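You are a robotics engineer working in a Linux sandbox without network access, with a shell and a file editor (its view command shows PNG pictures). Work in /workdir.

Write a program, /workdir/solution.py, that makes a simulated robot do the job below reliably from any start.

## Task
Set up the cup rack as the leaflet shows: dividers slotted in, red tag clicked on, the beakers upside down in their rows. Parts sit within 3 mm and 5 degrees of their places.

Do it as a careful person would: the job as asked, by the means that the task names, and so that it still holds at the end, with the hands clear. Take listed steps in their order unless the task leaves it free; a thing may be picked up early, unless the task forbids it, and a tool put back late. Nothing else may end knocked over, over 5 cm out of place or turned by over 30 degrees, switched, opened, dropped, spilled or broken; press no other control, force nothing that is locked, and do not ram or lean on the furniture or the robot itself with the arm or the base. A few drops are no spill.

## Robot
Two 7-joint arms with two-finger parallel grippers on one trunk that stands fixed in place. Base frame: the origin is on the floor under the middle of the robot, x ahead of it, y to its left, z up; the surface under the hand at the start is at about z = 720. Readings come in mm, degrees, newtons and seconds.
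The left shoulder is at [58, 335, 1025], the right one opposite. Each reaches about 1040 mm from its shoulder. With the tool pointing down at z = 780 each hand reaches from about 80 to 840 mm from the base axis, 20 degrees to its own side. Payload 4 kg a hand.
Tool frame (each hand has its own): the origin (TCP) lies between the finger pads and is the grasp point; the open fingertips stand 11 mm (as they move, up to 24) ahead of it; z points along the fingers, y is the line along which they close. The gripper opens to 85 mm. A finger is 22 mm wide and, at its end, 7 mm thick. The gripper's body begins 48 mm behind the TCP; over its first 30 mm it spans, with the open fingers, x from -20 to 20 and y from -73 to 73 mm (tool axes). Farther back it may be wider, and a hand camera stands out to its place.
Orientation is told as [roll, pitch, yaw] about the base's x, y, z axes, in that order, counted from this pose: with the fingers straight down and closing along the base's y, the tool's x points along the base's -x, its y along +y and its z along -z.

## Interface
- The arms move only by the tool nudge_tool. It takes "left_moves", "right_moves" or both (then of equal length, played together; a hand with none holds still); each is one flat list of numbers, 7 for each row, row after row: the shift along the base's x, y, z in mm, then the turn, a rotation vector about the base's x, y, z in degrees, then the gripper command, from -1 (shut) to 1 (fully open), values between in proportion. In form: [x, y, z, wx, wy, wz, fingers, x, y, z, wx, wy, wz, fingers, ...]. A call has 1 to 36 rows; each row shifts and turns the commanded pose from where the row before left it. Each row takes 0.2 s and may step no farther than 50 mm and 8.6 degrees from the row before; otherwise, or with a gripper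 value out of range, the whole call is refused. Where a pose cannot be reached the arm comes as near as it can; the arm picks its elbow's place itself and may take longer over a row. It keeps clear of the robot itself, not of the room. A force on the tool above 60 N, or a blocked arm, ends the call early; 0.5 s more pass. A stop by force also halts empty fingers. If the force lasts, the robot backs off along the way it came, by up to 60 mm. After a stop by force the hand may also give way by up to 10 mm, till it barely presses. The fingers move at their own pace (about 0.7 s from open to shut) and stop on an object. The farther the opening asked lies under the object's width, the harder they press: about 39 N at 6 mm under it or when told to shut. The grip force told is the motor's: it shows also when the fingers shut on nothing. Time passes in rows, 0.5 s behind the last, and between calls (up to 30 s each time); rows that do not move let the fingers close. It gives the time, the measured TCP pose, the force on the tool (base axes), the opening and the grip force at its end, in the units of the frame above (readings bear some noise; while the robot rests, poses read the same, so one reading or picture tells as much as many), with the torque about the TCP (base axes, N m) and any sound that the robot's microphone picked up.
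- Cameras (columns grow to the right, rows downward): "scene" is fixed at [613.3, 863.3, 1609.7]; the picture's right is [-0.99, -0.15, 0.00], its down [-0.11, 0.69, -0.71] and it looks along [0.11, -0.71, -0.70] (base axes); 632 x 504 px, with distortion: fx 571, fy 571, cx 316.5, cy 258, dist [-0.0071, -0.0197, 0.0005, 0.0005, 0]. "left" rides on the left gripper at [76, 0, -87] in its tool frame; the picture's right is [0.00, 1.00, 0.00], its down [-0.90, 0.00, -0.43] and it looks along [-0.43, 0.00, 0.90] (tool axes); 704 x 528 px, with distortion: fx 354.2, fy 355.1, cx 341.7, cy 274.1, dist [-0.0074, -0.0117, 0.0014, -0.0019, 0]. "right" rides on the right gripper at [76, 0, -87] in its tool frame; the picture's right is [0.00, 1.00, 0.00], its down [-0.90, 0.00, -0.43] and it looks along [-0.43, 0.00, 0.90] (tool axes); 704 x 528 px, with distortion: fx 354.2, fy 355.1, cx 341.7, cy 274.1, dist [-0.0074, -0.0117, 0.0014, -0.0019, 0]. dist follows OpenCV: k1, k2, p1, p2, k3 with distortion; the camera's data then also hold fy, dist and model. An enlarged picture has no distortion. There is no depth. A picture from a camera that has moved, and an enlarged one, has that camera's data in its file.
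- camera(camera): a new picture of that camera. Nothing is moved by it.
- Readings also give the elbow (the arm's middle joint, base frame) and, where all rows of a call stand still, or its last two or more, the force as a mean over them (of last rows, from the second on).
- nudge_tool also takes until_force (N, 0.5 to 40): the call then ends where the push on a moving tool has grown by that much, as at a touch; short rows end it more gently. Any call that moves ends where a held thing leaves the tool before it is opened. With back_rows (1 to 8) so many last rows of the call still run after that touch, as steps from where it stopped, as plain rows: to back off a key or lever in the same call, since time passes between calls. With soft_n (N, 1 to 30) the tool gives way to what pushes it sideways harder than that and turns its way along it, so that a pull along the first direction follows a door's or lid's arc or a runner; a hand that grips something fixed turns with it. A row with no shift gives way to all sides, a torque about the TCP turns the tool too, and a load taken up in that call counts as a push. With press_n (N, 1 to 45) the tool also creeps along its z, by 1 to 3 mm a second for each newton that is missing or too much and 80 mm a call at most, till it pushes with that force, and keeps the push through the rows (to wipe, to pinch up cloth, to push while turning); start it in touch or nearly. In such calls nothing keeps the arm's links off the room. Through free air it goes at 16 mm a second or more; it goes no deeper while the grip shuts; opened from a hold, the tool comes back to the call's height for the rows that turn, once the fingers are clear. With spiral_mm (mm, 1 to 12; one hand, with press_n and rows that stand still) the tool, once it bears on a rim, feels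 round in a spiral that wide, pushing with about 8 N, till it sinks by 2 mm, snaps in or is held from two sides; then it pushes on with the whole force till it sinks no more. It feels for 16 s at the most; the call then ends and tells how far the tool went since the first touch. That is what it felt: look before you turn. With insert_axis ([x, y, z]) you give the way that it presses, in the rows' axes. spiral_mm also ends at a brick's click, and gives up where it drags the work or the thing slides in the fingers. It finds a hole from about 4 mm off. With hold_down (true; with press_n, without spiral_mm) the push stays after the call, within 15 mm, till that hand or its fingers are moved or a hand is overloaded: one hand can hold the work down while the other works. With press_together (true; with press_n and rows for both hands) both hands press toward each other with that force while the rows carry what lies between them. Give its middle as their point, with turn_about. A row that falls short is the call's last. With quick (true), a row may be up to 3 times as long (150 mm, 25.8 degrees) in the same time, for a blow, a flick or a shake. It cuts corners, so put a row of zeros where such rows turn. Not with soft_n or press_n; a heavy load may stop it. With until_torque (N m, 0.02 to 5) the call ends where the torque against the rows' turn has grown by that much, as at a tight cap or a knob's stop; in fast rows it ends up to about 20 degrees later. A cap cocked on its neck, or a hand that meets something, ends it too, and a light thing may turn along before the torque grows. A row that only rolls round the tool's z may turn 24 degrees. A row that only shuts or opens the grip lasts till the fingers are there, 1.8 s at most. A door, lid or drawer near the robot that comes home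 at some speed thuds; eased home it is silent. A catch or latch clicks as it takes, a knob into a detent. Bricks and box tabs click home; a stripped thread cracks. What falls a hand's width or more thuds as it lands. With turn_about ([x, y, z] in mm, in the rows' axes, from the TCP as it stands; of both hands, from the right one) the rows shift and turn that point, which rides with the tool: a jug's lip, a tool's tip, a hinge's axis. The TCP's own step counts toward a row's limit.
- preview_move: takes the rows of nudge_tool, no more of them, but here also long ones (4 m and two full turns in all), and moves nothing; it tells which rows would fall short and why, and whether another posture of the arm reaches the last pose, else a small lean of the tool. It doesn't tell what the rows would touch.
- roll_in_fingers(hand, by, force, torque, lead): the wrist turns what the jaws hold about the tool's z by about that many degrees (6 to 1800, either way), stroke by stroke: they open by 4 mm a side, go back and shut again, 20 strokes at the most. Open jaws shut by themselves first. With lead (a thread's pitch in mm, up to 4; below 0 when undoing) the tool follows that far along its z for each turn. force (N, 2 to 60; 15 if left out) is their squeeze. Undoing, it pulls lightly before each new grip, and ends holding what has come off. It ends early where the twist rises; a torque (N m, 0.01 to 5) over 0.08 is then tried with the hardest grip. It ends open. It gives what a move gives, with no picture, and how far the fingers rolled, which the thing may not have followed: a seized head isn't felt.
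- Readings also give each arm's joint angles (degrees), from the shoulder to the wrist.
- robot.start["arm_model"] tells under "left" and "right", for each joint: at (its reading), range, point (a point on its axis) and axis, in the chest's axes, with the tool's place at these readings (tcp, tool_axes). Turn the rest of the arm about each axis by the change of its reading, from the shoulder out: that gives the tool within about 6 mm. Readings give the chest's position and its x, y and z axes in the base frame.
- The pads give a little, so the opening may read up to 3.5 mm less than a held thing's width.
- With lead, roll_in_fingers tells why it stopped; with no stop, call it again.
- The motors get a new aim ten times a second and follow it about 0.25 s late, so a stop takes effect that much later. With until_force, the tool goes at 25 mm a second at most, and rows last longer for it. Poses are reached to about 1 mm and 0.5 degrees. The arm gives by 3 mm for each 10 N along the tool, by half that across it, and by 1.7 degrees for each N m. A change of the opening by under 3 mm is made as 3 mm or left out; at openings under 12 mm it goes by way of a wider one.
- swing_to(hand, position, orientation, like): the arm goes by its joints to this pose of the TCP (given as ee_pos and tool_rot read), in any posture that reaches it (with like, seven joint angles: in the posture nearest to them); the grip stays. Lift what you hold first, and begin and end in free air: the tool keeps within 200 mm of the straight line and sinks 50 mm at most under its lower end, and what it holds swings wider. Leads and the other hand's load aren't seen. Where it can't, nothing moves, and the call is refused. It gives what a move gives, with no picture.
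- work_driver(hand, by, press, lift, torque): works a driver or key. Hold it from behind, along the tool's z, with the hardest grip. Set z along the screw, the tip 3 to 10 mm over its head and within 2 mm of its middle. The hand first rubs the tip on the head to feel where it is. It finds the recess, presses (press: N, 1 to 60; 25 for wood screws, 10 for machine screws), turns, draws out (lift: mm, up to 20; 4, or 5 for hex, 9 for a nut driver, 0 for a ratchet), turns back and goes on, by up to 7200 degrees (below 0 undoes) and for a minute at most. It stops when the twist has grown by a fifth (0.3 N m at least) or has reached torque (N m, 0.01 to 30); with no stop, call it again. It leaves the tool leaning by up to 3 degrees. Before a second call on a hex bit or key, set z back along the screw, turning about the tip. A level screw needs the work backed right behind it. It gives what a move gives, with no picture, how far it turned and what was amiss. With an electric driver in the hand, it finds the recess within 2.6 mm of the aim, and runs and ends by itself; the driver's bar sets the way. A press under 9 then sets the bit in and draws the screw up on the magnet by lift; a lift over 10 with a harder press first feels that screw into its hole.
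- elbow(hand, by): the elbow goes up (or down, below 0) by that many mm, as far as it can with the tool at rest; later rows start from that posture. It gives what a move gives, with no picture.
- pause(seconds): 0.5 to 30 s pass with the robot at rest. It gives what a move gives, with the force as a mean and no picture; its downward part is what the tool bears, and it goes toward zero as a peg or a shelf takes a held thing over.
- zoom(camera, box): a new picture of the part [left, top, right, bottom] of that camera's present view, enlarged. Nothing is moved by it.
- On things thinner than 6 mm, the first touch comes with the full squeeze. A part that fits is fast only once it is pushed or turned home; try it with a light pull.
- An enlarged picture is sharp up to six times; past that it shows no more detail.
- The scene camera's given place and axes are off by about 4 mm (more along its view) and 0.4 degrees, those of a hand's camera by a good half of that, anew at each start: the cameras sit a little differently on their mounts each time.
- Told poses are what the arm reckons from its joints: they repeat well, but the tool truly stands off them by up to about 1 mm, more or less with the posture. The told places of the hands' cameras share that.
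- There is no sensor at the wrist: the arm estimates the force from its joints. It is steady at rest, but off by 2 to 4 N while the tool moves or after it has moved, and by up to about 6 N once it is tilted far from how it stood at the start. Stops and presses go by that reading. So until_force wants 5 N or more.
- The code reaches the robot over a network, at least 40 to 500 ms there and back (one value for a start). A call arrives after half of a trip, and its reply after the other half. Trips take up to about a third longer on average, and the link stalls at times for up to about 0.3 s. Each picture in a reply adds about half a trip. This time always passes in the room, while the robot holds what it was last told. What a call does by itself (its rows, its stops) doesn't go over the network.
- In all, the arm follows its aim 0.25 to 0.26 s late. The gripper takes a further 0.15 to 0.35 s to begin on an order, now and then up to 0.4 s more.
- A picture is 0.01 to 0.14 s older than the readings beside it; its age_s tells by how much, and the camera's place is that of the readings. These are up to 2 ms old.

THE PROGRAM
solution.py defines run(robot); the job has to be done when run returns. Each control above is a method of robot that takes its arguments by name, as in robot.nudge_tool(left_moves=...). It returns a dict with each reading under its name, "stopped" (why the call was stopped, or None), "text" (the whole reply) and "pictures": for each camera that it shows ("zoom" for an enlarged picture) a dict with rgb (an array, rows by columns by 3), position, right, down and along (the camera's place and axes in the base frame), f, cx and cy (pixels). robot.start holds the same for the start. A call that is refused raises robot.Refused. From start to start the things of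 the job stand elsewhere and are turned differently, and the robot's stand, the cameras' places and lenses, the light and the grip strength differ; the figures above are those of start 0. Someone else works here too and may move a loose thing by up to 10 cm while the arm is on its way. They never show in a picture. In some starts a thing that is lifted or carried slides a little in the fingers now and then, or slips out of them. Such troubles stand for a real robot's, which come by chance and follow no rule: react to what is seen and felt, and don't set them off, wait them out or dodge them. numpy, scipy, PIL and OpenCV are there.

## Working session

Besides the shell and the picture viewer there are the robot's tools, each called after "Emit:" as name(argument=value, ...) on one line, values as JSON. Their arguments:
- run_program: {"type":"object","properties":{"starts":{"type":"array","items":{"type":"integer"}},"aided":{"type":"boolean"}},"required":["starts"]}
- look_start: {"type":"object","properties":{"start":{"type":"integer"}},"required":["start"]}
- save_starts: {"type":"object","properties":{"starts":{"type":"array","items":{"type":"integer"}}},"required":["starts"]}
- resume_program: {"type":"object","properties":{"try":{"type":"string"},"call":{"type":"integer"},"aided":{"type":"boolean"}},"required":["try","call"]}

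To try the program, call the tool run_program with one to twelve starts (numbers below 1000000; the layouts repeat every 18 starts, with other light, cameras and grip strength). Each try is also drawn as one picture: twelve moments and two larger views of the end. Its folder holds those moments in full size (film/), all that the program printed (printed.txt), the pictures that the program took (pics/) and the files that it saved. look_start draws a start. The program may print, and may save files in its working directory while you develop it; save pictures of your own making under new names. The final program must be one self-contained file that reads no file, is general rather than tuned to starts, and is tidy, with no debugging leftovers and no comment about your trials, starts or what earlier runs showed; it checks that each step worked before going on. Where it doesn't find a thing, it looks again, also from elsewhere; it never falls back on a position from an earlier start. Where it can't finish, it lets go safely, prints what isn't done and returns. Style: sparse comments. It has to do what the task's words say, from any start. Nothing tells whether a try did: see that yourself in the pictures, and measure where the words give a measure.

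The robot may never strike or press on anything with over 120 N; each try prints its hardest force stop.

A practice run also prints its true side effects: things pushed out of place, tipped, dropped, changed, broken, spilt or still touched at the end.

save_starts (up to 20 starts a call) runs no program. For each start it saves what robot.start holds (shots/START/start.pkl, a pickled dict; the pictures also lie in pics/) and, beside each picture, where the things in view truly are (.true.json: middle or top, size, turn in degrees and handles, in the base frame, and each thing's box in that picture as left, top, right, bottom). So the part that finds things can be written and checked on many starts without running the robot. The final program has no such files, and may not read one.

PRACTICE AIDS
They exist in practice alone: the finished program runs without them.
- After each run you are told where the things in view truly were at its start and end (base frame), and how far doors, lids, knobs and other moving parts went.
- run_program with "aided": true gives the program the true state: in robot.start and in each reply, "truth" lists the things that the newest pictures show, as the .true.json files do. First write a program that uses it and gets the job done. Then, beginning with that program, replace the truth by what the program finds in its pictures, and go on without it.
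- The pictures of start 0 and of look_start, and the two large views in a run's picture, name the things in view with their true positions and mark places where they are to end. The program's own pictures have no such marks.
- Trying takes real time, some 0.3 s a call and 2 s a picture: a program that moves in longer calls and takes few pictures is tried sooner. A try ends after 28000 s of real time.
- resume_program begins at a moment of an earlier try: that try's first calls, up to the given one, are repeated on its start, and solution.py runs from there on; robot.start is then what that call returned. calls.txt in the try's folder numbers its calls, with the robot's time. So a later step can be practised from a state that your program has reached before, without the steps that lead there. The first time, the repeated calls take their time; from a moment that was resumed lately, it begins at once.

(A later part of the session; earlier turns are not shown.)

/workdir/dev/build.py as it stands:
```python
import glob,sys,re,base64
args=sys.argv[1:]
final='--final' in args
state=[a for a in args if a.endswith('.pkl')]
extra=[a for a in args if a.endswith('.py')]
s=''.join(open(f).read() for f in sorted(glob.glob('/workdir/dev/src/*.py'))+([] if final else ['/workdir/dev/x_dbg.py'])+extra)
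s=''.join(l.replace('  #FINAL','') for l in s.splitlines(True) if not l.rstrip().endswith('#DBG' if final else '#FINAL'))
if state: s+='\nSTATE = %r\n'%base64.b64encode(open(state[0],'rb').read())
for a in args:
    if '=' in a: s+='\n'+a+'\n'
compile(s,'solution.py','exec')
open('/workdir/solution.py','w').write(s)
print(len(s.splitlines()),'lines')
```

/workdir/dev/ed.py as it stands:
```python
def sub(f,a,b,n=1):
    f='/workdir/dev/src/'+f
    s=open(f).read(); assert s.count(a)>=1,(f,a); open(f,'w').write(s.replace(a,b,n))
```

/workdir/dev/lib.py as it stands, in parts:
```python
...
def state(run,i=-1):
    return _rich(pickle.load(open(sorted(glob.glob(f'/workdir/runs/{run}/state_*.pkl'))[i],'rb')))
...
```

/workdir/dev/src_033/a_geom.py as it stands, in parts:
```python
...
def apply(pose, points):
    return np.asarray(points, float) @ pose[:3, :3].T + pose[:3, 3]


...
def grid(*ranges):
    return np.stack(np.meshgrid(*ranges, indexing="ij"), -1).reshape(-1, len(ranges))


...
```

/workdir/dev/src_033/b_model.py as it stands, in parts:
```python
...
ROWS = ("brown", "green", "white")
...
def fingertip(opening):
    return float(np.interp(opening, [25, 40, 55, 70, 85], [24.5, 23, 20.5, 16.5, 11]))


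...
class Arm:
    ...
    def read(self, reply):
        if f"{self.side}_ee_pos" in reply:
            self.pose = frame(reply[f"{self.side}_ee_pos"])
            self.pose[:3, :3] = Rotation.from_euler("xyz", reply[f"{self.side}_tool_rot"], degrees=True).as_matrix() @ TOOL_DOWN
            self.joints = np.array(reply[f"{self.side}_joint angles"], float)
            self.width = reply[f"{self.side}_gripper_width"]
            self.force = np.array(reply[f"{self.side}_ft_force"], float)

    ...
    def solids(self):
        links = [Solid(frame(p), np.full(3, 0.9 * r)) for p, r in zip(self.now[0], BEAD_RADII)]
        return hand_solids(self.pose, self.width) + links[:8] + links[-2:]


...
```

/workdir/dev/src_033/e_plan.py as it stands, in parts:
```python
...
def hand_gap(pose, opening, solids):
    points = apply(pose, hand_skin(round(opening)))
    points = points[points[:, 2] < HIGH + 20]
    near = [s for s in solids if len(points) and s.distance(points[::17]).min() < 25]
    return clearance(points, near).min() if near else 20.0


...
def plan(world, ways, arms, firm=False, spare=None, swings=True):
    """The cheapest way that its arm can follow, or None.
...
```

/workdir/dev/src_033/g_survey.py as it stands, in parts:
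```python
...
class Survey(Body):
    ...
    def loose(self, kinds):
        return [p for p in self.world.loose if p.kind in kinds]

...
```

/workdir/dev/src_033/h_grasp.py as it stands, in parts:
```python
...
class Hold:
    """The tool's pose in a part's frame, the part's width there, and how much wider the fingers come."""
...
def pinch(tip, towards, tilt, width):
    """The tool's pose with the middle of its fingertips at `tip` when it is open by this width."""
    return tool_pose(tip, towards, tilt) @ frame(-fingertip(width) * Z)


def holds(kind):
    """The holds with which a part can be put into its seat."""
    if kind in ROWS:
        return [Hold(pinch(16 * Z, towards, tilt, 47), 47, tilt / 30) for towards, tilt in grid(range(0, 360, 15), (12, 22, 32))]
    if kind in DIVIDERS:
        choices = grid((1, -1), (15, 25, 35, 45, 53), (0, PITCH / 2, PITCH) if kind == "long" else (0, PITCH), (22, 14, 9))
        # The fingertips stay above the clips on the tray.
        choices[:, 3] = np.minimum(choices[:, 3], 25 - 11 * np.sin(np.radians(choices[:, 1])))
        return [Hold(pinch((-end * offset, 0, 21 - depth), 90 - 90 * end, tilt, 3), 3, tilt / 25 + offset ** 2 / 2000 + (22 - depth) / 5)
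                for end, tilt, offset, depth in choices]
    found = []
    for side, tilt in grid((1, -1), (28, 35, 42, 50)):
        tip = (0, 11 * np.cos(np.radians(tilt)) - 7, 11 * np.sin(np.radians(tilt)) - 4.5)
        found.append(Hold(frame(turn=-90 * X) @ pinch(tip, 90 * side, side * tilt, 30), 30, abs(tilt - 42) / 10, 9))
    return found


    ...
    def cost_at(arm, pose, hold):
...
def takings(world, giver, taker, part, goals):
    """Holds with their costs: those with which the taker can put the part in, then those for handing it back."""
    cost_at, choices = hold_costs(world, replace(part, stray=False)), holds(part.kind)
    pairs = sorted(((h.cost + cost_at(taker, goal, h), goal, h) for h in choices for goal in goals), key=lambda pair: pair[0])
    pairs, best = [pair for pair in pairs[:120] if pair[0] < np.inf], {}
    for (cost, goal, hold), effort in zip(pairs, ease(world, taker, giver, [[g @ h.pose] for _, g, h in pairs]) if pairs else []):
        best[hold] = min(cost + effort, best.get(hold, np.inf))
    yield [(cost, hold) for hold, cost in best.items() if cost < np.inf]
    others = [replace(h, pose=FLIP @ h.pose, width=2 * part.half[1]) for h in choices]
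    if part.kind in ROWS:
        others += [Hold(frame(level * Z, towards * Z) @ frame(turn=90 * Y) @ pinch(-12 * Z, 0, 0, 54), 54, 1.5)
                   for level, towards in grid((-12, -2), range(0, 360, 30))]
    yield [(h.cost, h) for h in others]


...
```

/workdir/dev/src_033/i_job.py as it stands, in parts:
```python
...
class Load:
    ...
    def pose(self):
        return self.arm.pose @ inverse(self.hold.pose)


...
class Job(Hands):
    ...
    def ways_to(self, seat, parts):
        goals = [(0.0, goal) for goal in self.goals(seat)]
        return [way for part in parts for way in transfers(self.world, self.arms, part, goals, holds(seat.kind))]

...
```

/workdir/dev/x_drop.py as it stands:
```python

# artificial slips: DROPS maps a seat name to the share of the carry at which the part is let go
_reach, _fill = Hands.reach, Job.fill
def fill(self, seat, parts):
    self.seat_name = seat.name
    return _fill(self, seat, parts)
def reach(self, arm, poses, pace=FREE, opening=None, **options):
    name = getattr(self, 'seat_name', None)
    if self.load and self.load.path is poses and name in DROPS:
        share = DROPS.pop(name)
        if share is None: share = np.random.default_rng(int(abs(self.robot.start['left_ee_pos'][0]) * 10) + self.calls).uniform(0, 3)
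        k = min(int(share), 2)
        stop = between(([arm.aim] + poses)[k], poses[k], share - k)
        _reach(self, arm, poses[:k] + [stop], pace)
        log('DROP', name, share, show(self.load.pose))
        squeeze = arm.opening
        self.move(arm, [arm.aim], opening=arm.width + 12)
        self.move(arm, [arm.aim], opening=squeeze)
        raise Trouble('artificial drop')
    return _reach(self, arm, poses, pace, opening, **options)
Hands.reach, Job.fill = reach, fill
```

```bash
cd /workdir; cat > /tmp/t9.py <<'E'
exec(open('/workdir/dev/lib.py').read())
for run in ('029_start100','029_start103','029_start107','033_start114','033_start115','033_start117'):
    out=[]; t=time.time()
    for i in range(6,18):
        job=state(run,i)
        seat=next((s for s in job.world.seats if not s.filled),None)
        if seat is None or seat.kind not in ROWS or not job.loose([seat.kind]): continue
        way=plan(job.world,job.ways_to(seat,job.loose([seat.kind])),job.arms)
        h=way.about[2]; tip=apply(h.pose,fingertip(h.width)*Z)
        gap=hand_gap(way.poses[-1],h.opening,job.world.solids(way.about[0]))
        out.append(f"{seat.name[0]}{seat.name[-1]} c{way.cost:.1f} d{37-tip[2]:.0f} t{np.degrees(np.arccos(-h.pose[2,2])):.0f} g{gap:.1f}")
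    print(run[-3:],' | '.join(out),f'{time.time()-t:.0f}s')
E
python3 /tmp/t9.py; cat > /tmp/e1.py <<'E'
exec(open('dev/ed.py').read())
sub('h_grasp.py','''        return [Hold(pinch(16 * Z, towards, tilt, 47), 47, tilt / 30) for towards, tilt in grid(range(0, 360, 15), (12, 22, 32))]
''','''        # The fingertips stay above the dividers, or above the rack's rim.
        choices = grid(range(0, 360, 15), (12, 22, 32), (29, 25.5))
        choices[:, 2] -= 11 * np.sin(np.radians(choices[:, 1]))
        return [Hold(pinch((37 - depth) * Z, towards, tilt, 47.5), 47.5, tilt / 30 + (27 - depth) / 2.5) for towards, tilt, depth in choices]
''')
E
python3 /tmp/e1.py; python3 /tmp/t9.py
```

```text
100 b1 c5.7 d21 t22 g8.4 | b2 c2.7 d21 t22 g8.9 | b3 c2.6 d21 t12 g8.4 | b4 c4.4 d21 t22 g5.4 | g1 c2.4 d21 t12 g9.2 | g2 c2.2 d21 t12 g8.4 | g3 c2.5 d21 t22 g8.9 | g4 c2.7 d21 t22 g4.4 | w1 c2.0 d21 t12 g8.6 | w2 c2.2 d21 t12 g8.4 | w3 c2.2 d21 t12 g8.4 | w4 c2.3 d21 t12 g6.8 5s
103 b1 c3.3 d21 t32 g7.0 | b2 c2.8 d21 t22 g8.9 | b3 c2.4 d21 t12 g8.4 | b4 c2.4 d21 t12 g6.8 | g1 c2.6 d21 t22 g8.9 | g2 c2.2 d21 t12 g10.8 | g3 c2.1 d21 t12 g8.4 | g4 c2.7 d21 t22 g4.9 | w1 c3.7 d21 t12 g8.6 | w2 c3.8 d21 t12 g8.4 | w3 c2.3 d21 t12 g8.4 | w4 c2.3 d21 t12 g6.8 7s
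107 b1 c5.9 d21 t22 g8.4 | b2 c3.6 d21 t22 g8.9 | b3 c3.2 d21 t22 g8.9 | g1 c4.0 d21 t12 g9.2 | g2 c2.6 d21 t12 g8.4 | g3 c3.0 d21 t22 g8.9 | g4 c3.0 d21 t22 g4.3 | w1 c2.5 d21 t12 g8.6 | w2 c2.7 d21 t12 g8.4 | w3 c2.6 d21 t12 g8.4 | w4 c3.2 d21 t22 g4.3 6s
114 b1 c3.9 d21 t32 g7.0 | b2 c2.9 d21 t22 g8.9 | b3 c2.7 d21 t22 g8.9 | b4 c2.9 d21 t12 g6.8 | g1 c3.2 d21 t22 g8.9 | g2 c2.3 d21 t12 g10.8 | g3 c1.8 d21 t12 g8.4 | g4 c2.7 d21 t22 g4.9 | w1 c3.6 d21 t12 g8.6 | w2 c2.4 d21 t12 g8.4 | w3 c2.2 d21 t12 g8.4 | w4 c2.3 d21 t12 g6.8 6s
115 b1 c3.1 d21 t12 g10.8 | b2 c3.0 d21 t12 g10.8 | b3 c3.0 d21 t12 g10.8 | b4 c2.8 d21 t12 g6.8 | g1 c2.2 d21 t12 g10.8 | g2 c2.3 d21 t12 g10.8 | g3 c2.0 d21 t12 g10.8 | g4 c2.3 d21 t12 g6.8 | w1 c4.3 d21 t12 g6.8 | w2 c4.5 d21 t12 g6.8 | w3 c4.4 d21 t12 g8.4 | w4 c4.2 d21 t12 g6.8 6s
117 b1 c4.1 d21 t32 g7.0 | b2 c2.8 d21 t22 g8.9 | b3 c2.4 d21 t12 g8.4 | b4 c2.6 d21 t12 g4.2 | g1 c2.4 d21 t12 g9.2 | g2 c2.2 d21 t12 g8.4 | g3 c2.9 d21 t22 g8.9 | g4 c3.1 d21 t22 g4.3 | w1 c3.8 d21 t12 g8.6 | w2 c2.5 d21 t12 g8.4 | w3 c2.4 d21 t12 g8.4 | w4 c2.8 d21 t12 g4.2 5s
100 b1 c6.9 d25 t22 g4.9 | b2 c3.9 d25 t22 g4.9 | b3 c3.0 d27 t12 g5.0 | b4 c4.9 d27 t12 g3.9 | g1 c3.1 d27 t12 g5.0 | g2 c2.7 d27 t12 g5.0 | g3 c3.6 d27 t12 g5.0 | g4 c5.0 d21 t22 g4.3 | w1 c2.7 d27 t12 g3.9 | w2 c2.7 d27 t12 g5.0 | w3 c2.7 d27 t12 g5.0 | w4 c3.8 d27 t12 g3.3 8s
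103 b1 c5.1 d23 t32 g4.7 | b2 c4.0 d25 t22 g4.9 | b3 c2.9 d27 t12 g5.0 | b4 c3.8 d27 t12 g3.9 | g1 c3.9 d25 t22 g4.9 | g2 c2.7 d27 t12 g5.0 | g3 c2.5 d27 t12 g5.0 | g4 c4.6 d25 t22 g4.9 | w1 c4.4 d27 t12 g3.9 | w2 c4.3 d27 t12 g5.0 | w3 c2.8 d27 t12 g5.0 | w4 c4.2 d23 t12 g4.5 9s
107 b1 c7.1 d25 t22 g4.9 | b2 c4.3 d27 t12 g5.0 | b3 c3.7 d27 t12 g5.0 | g1 c4.6 d27 t12 g5.0 | g2 c3.1 d27 t12 g5.0 | g3 c4.2 d25 t22 g4.9 | g4 c5.3 d21 t22 g4.2 | w1 c3.2 d27 t12 g3.9 | w2 c3.2 d27 t12 g5.0 | w3 c3.1 d27 t12 g5.0 | w4 c4.2 d27 t12 g3.3 8s
114 b1 c5.7 d23 t32 g4.7 | b2 c4.2 d25 t22 g4.9 | b3 c3.9 d25 t22 g4.9 | b4 c4.7 d23 t12 g4.0 | g1 c4.4 d25 t22 g4.9 | g2 c2.9 d27 t12 g5.0 | g3 c2.2 d27 t12 g5.0 | g4 c4.6 d25 t22 g4.9 | w1 c4.3 d27 t12 g3.9 | w2 c2.8 d27 t12 g5.0 | w3 c2.7 d27 t12 g5.0 | w4 c4.1 d27 t12 g3.3 8s
115 b1 c3.7 d27 t12 g5.0 | b2 c3.7 d27 t12 g5.0 | b3 c3.6 d27 t12 g5.0 | b4 c4.0 d27 t12 g3.9 | g1 c2.8 d27 t12 g5.0 | g2 c2.9 d27 t12 g5.0 | g3 c2.5 d27 t12 g5.0 | g4 c3.1 d27 t12 g5.0 | w1 c5.2 d27 t12 g3.9 | w2 c5.0 d27 t12 g5.0 | w3 c4.9 d27 t12 g5.0 | w4 c6.1 d23 t12 g4.5 8s
117 b1 c5.7 d27 t12 g3.9 | b2 c4.0 d25 t22 g4.9 | b3 c2.9 d27 t12 g5.0 | b4 c3.6 d27 t12 g3.3 | g1 c4.0 d25 t22 g4.9 | g2 c2.6 d27 t12 g5.0 | g3 c4.1 d25 t22 g4.9 | g4 c5.3 d21 t22 g4.2 | w1 c4.5 d27 t12 g3.9 | w2 c2.9 d27 t12 g5.0 | w3 c2.8 d27 t12 g5.0 | w4 c3.8 d27 t12 g3.3 8s
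```

```bash
cd /workdir; cat > /tmp/e1.py <<'E'
exec(open('dev/ed.py').read())
sub('h_grasp.py','''    pairs = sorted(((h.cost + cost_at(taker, goal, h), goal, h) for h in choices for goal in goals), key=lambda pair: pair[0])
    pairs, best = [pair for pair in pairs[:120] if pair[0] < np.inf], {}
''','''    ranked = (sorted(((h.cost + cost_at(taker, goal, h), goal, h) for goal in goals), key=lambda pair: pair[0]) for h in choices)
    pairs, best = [pair for ranking in ranked for pair in ranking[:2] if pair[0] < np.inf], {}
''')
E
python3 /tmp/e1.py; cat dev/rep2.py | head -30; python3 dev/build.py dev/x_drop.py 'DROPS={"back long divider":None,"middle short divider":None,"red tag":None,"brown beaker 2":None,"green beaker 3":None,"white beaker 2":None}'
```

```text
import sys,glob,re
for d in sorted(sum([glob.glob(f'/workdir/runs/{a}*') for a in sys.argv[1:]],[])):
    L=open(d+'/log.txt').read().splitlines()
    print('==',d.split('/')[-1], [l for l in L if l.startswith('  #')][-1][:14])
    n=0; on=False
    rnd=lambda s: re.sub(r'(-?\d+)\.\d+',r'\1',s).replace(', ',',').replace(' ypr ','')
    for l in L:
        if l.startswith('  #'): n=int(l[3:].split()[0])
        if l.startswith('DROP'): print(f'  #{n}',rnd(l.split(' ypr')[0])); on=True
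        elif l.startswith('TROUBLE') and 'artificial' not in l: print(f'    #{n} !',l.split(': ',1)[1][:90].replace('hand did not arrive','')); on=True
        elif on and l.startswith('found'): print('     ',rnd(l.split(' mouth')[0]))
        elif on and l.startswith('drag'): print('      drag',rnd(l[l.rindex('['):]))
        elif on and l.startswith('hand over'): print('      hand over')
        elif on and l.startswith('seated'): print('      OK',l[7:].split(' [')[0]); on=False
    p=open(d+'/printed.txt').read()
    if 'Traceback' in p: print('   ',p.strip().splitlines()[-3:])
2464 lines
```

Emit:
run_program(starts=[118,119,120,121], aided=true)

```text
start 118: the program ran to its end; ended at 1332 s after 636 calls; force stops 0; side effects: none; picture: runs/034_start118/film.png
truly, at the start (base frame, mm): cup rack middle [717.0, -116.0, 747.0], turned -90.0 degrees; long divider middle [731.0, 269.0, 747.0], turned 179.0 degrees; long divider middle [731.0, 231.0, 747.0], turned 179.0 degrees; short divider middle [766.0, 190.0, 747.0], turned 179.0 degrees; short divider middle [766.0, 150.0, 747.0], turned 179.0 degrees; short divider middle [765.0, 110.0, 747.0], turned 179.0 degrees; espresso beaker middle [617.0, -406.0, 763.0], turned 0.0 degrees; espresso beaker middle [617.0, -332.0, 763.0], turned 0.0 degrees; espresso beaker middle [763.0, -480.0, 763.0], turned 0.0 degrees; espresso beaker middle [617.0, -480.0, 763.0], turned 0.0 degrees; espresso beaker middle [836.0, -406.0, 763.0], turned 0.0 degrees; espresso beaker middle [836.0, -332.0, 763.0], turned 0.0 degrees; espresso beaker middle [763.0, -406.0, 763.0], turned 0.0 degrees; espresso beaker middle [763.0, -332.0, 763.0], turned 0.0 degrees; espresso beaker middle [690.0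, -406.0, 763.0], turned 0.0 degrees; espresso beaker middle [690.0, -332.0, 763.0], turned 0.0 degrees
truly, at the end (base frame, mm): cup rack middle [717.0, -116.0, 747.0], turned -90.0 degrees; long divider middle [691.0, -116.0, 749.0], turned 90.0 degrees; long divider middle [760.0, -117.0, 749.0], turned -90.0 degrees; short divider middle [726.0, -48.0, 749.0], turned 180.0 degrees; short divider middle [725.0, -117.0, 749.0], turned 180.0 degrees; short divider middle [726.0, -185.0, 749.0], turned 180.0 degrees; espresso beaker middle [657.0, -151.0, 765.0], turned 44.0 degrees; espresso beaker middle [657.0, -81.0, 765.0], turned 31.0 degrees; espresso beaker middle [657.0, -14.0, 765.0], turned 30.0 degrees; espresso beaker middle [656.0, -221.0, 765.0], turned 0.0 degrees; espresso beaker middle [726.0, -152.0, 765.0], turned 31.0 degrees; espresso beaker middle [726.0, -220.0, 765.0], turned 60.0 degrees; espresso beaker middle [725.0, -14.0, 765.0], turned 47.0 degrees; espresso beaker middle [725.0, -83.0, 765.0], turned 30.0 degrees; espresso beaker middle [794.0, -151.0, 765.0], turned 30.0 degrees; espresso beaker middle [795.0, -14.0, 765.0], turned 14.0 degrees
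back long divider: artificial drop
middle short divider: artificial drop
red tag: artificial drop
brown beaker 2: artificial drop
solution.py:1963: UserWarning: Gimbal lock detected. Setting third angle to zero since it is not possible to uniquely determine all angles.
  self.hand_over(goals)
green beaker 1: it is not where it was taken to be
green beaker 3: artificial drop
white beaker 2: artificial drop
the rack is set up

start 119: the program ran to its end; ended at 1397 s after 612 calls; force stops 0; side effects: none; picture: runs/034_start119/film.png
truly, at the start (base frame, mm): cup rack middle [717.0, -116.0, 747.0], turned -90.0 degrees; long divider middle [727.0, 256.0, 747.0], turned 180.0 degrees; long divider middle [727.0, 218.0, 747.0], turned 180.0 degrees; short divider middle [763.0, 178.0, 747.0], turned 180.0 degrees; short divider middle [763.0, 138.0, 747.0], turned 180.0 degrees; short divider middle [763.0, 98.0, 747.0], turned 180.0 degrees; espresso beaker middle [617.0, -406.0, 763.0], turned 0.0 degrees; espresso beaker middle [617.0, -332.0, 763.0], turned 0.0 degrees; espresso beaker middle [763.0, -480.0, 763.0], turned 0.0 degrees; espresso beaker middle [617.0, -480.0, 763.0], turned 0.0 degrees; espresso beaker middle [836.0, -406.0, 763.0], turned 0.0 degrees; espresso beaker middle [836.0, -332.0, 763.0], turned 0.0 degrees; espresso beaker middle [763.0, -406.0, 763.0], turned 0.0 degrees; espresso beaker middle [763.0, -332.0, 763.0], turned 0.0 degrees; espresso beaker middle [690.0, -406.0, 763.0], turned 0.0 degrees; espresso beaker middle [690.0, -332.0, 763.0], turned 0.0 degrees
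truly, at the end (base frame, mm): cup rack middle [718.0, -116.0, 747.0], turned -90.0 degrees; long divider middle [693.0, -116.0, 749.0], turned 90.0 degrees; long divider middle [761.0, -116.0, 749.0], turned -90.0 degrees; short divider middle [727.0, -47.0, 749.0], turned -180.0 degrees; short divider middle [727.0, -116.0, 749.0], turned 180.0 degrees; short divider middle [727.0, -185.0, 749.0], turned 180.0 degrees; espresso beaker middle [657.0, -12.0, 765.0], turned 29.0 degrees; espresso beaker middle [658.0, -81.0, 765.0], turned 37.0 degrees; espresso beaker middle [658.0, -219.0, 765.0], turned -15.0 degrees; espresso beaker middle [657.0, -149.0, 765.0], turned 45.0 degrees; espresso beaker middle [726.0, -219.0, 765.0], turned 60.0 degrees; espresso beaker middle [726.0, -151.0, 765.0], turned 31.0 degrees; espresso beaker middle [728.0, -81.0, 765.0], turned 30.0 degrees; espresso beaker middle [728.0, -12.0, 765.0], turned 45.0 degrees; espresso beaker middle [795.0, -81.0, 765.0], turned 29.0 degrees; espresso beaker middle [796.0, -150.0, 765.0], turned 41.0 degrees
back long divider: artificial drop
middle short divider: artificial drop
middle short divider: the left hand did not arrive (stopped in row 3 (left hand): the force on the tool changed by as much as was asked; the commanded pose now lies on the row's line, as far along as the tool got)
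red tag: artificial drop
brown beaker 2: artificial drop
brown beaker 2: it had to be freed first
green beaker 3: artificial drop
white beaker 2: artificial drop
the rack is set up

start 120: the program ran to its end; ended at 236 s after 142 calls; force stops 0; side effects: rack long0 on the floor; picture: runs/034_start120/film.png
truly, at the start (base frame, mm): 
truly, at the end (base frame, mm): 
back long divider: artificial drop
front long divider: it was not found
front long divider: it was not found
front long divider: it was not found
stopped: the front long divider could not be put in
Traceback
not done: front long divider, right short divider, middle short divider, left short divider, red tag, brown beaker 1, brown beaker 2, brown beaker 3, brown beaker 4, green beaker 1, green beaker 2, green beaker 3, green beaker 4, white beaker 1, white beaker 2, white beaker 3, white beaker 4

start 121: the program ran to its end; ended at 777 s after 341 calls; force stops 0; side effects: rack tag on the floor; picture: runs/034_start121/film.png
truly, at the start (base frame, mm): 
truly, at the end (base frame, mm): 
back long divider: artificial drop
middle short divider: artificial drop
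red tag: the fingers did not close on it
red tag: artificial drop
red tag: it was not found
red tag: it was not found
red tag: it was not found
stopped: the red tag could not be put in
Traceback
not done: red tag, brown beaker 1, brown beaker 2, brown beaker 3, brown beaker 4, green beaker 1, green beaker 2, green beaker 3, green beaker 4, white beaker 1, white beaker 2, white beaker 3, white beaker 4
```

```bash
cd /workdir; python3 dev/rep2.py 034_ | cut -c1-200; grep -A6 -B3 "^DROP" runs/034_start120/log.txt | sed 's/q \[[^]]*\]//' | cut -c1-200;  grep -A6 -B8 "^DROP red" runs/034_start121/log.txt | sed 's/q \[[^]]*\]//' | cut -c1-200; grep -l "on the floor" -r runs/*/printed.txt runs/*/*.txt 2>/dev/null | head
```

```text
== 034_start118   #635 1331.8 
  #18 DROP back long divider 0 [729,233,767]
      OK back long divider
  #101 DROP middle short divider 1 [745,18,806]
      OK middle short divider
  #166 DROP red tag 1 [580,-123,842]
      found tag [585,-279,734][0,-0,51] stray
      found tag [570,-23,726][-60,0,90] 
      OK red tag
  #248 DROP brown beaker 2 1 [808,-339,853]
      found brown [793,-367,783][149,66,-67] stray
      found green [751,-416,770][127,-3,-21] stray
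      hand over
      hand over
      hand over
      hand over
      OK brown beaker 2
    #412 ! it is not where it was taken to be
      OK green beaker 1
  #457 DROP green beaker 3 0 [837,-330,815]
      OK green beaker 3
  #522 DROP white beaker 2 2 [654,-254,822]
      OK white beaker 2
== 034_start119   #612 1396.6 
  #16 DROP back long divider 2 [759,1,807]
      found long [778,-17,765][-124,14,-99] stray
      hand over
      OK back long divider
  #113 DROP middle short divider 0 [763,141,767]
    #117 ! the left  (stopped in row 3 (left hand): the force on the tool changed 
      found short [753,239,753][172,-4,-0] stray
      OK middle short divider
  #207 DROP red tag 1 [590,-118,851]
      found tag [575,-92,735][169,-0,180] stray
      drag [16 11  0. ]
      found tag [592,-81,735][-10,-0,180] stray
      drag [ -7 -39   0. ]
      found tag [587,-101,726][170,0,90] 
      found tag [578,-143,726][-150,0,90] 
      OK red tag
  #306 DROP brown beaker 2 1 [732,-305,853]
      found brown [684,-356,751][-102,-56,100] stray
      OK brown beaker 2
    #338 ! it had to be freed first
      hand over
      OK brown beaker 3
  #431 DROP green beaker 3 1 [817,-319,822]
      found green [817,-327,767][-28,4,8] stray
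      OK green beaker 3
  #506 DROP white beaker 2 2 [659,-238,822]
      found white [618,-338,763][-98,0,0] 
      OK white beaker 2
== 034_start120   #142 236.2 m
  #15 DROP back long divider 0 [719,354,794]
      OK back long divider
    #68 ! it was not found
    #103 ! it was not found
    #139 ! it was not found
    ['stopped: the front long divider could not be put in', 'Traceback', 'not done: front long divider, right short divider, middle short divider, left short divider, red tag, brown beaker 1, brown be
== 034_start121   #341 776.6 m
  #15 DROP back long divider 0 [723,327,799]
      OK back long divider
  #95 DROP middle short divider 2 [685,-1,806]
      found short [690,-3,747][1,0,-0] 
      OK middle short divider
    #165 ! the fingers did not close on it
      found tag [884,-45,726][179,-0,90] 
      found tag [526,7,726][-116,-0,90] 
  #196 DROP red tag 2 [551,-65,846]
    #247 ! it was not found
    #293 ! it was not found
    #338 ! it was not found
    ['stopped: the red tag could not be put in', 'Traceback', 'not done: red tag, brown beaker 1, brown beaker 2, brown beaker 3, brown beaker 4, green beaker 1, green beaker 2, green beaker 3, green 
  gripped at 27.3
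  #14 28.5 move left 3 rows to [674.7 357.  784.7] off [-1.7 -0.8  0.5] 0.29 w 2.9 F [-1.3  1.3  0.7]  {'until_force': 25}  
  #15 29.5 move left 2 rows to [674.7 357.  816.7] off [-1.  -0.3  0.7] 0.31 w 2.9 F [1.1 0.3 0.1]    
DROP back long divider 0.7083635969605411 [719.82, 354.57, 794.23] ypr [-3.12, -0.0, -0.09]
  #16 30.7 move left 1 rows to [674.7 357.  816.7] off [-1.1 -0.5  0.7] 0.31 w 14.8 F [1.  0.2 0.5]    
  #17 31.9 move left 1 rows to [674.7 357.  816.7] off [-1.1 -0.5  0.7] 0.31 w 0.0 F [1.1 0.3 0.4]    heard: thud, thud
TROUBLE back long divider: artificial drop
CHECKPOINT 17
  #18 33.1 move left 1 rows to [674.7 357.  816.7] off [-1.1 -0.5  0.7] 0.31 w 20.0 F [1.1 0.2 0.6]    
  #19 34.4 move left 3 rows to [674.7 357.  846.7] off [-1.5 -0.6  0.4] 0.31 w 20.0 F [-1.3  0.2  0.4]    
  #190 446.8 move left 13 rows to [513.1  14.6 846.6] off [ 0.4 -0.7 -0.4] 0.29 w 39.2 F [ 0.6 -0.1 -0.5]    
take tag left cost 5.5 [526.42, 7.91, 726.0] ypr [-116.53, -0.0, 90.0] -> [526.8, 8.68, 726.28] ypr [-116.18, -0.0, 90.0] share 1.00 hold [-0.0, 20.7, 14.88] ypr [90.0, 48.0, 180.0] 30
  #192 448.0 move left 2 rows to [513.4  15.2 777. ] off [ 0.7 -1.1 -1.5] 0.35 w 39.2 F [-0.2 -1.5 -0.5]    
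  #193 449.8 move left 6 rows to [513.4  15.2 747. ] off [ 0.9 -1.3 -0.3] 0.26 w 39.2 F [ 0.5 -1.3 -0.1]  {'until_force': 8}  
  #194 451.2 move left 1 rows to [513.4  15.2 747. ] off [ 0.8 -1.3 -0.3] 0.26 w 30.1 F [ 0.4 -1.4  0. ]    
  gripped at 451.2
  #195 452.5 move left 3 rows to [513.4  15.2 762. ] off [ 0.4 -1.1 -0.3] 0.35 w 30.1 F [ 1.2 -1.5 -1.8]  {'until_force': 25}  
  #196 457.5 move left 22 rows to [534.  -66.1 865.6] off [-0.1 -1.5 -1.2] 0.50 w 30.1 F [-0.1  0.   0.2]    
DROP red tag 2.2861488420840397 [551.0, -65.48, 846.9] ypr [141.41, 32.18, 26.18]
  #197 458.7 move left 1 rows to [534.  -66.1 865.6] off [-0.1 -1.3 -1.4] 0.50 w 42.4 F [-0.1  0.1  0.3]    heard: thud, thud, thud
  #198 460.1 move left 1 rows to [534.  -66.1 865.6] off [-0.1 -1.3 -1.3] 0.50 w 20.3 F [-0.2  0.1  0.3]    heard: thud
TROUBLE red tag: artificial drop
CHECKPOINT 198
  #199 461.3 move left 1 rows to [534.  -66.1 865.6] off [-0.1 -1.3 -1.3] 0.50 w 39.2 F [-0.1  0.1  0.3]    
  #200 462.6 move left 3 rows to [519.  -59.7 890.8] off [-0.1 -0.9 -0.9] 0.58 w 39.2 F [ 1.3  0.3 -2.2]    
```

View /workdir/runs/034_start120/film.png

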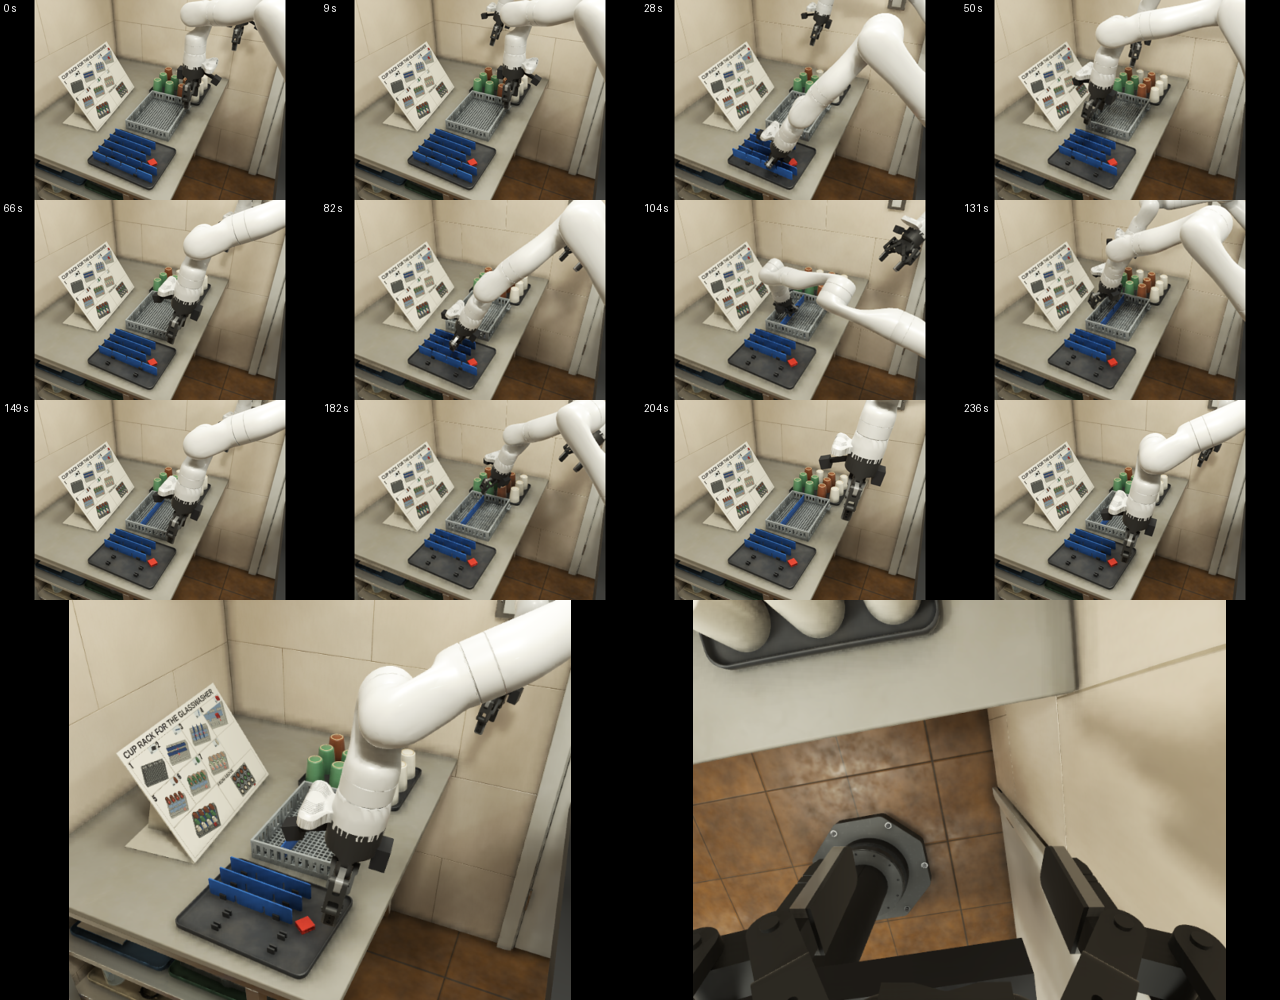

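```bash
cd /workdir && ls && wc -l dev/src/*.py && cat dev/build.py
```

```text
dev
pics
runs
shots
solution.py
start0
   137 dev/src/a_geom.py
   272 dev/src/b_model.py
   186 dev/src/c_view.py
   375 dev/src/d_find.py
   216 dev/src/e_plan.py
   154 dev/src/f_body.py
   210 dev/src/g_survey.py
   271 dev/src/h_grasp.py
   534 dev/src/i_job.py
  2355 total
import glob,sys,re,base64
args=sys.argv[1:]
final='--final' in args
state=[a for a in args if a.endswith('.pkl')]
extra=[a for a in args if a.endswith('.py')]
s=''.join(open(f).read() for f in sorted(glob.glob('/workdir/dev/src/*.py'))+([] if final else ['/workdir/dev/x_dbg.py'])+extra)
s=''.join(l.replace('  #FINAL','') for l in s.splitlines(True) if not l.rstrip().endswith('#DBG' if final else '#FINAL'))
if state: s+='\nSTATE = %r\n'%base64.b64encode(open(state[0],'rb').read())
for a in args:
    if '=' in a: s+='\n'+a+'\n'
compile(s,'solution.py','exec')
open('/workdir/solution.py','w').write(s)
print(len(s.splitlines()),'lines')
```

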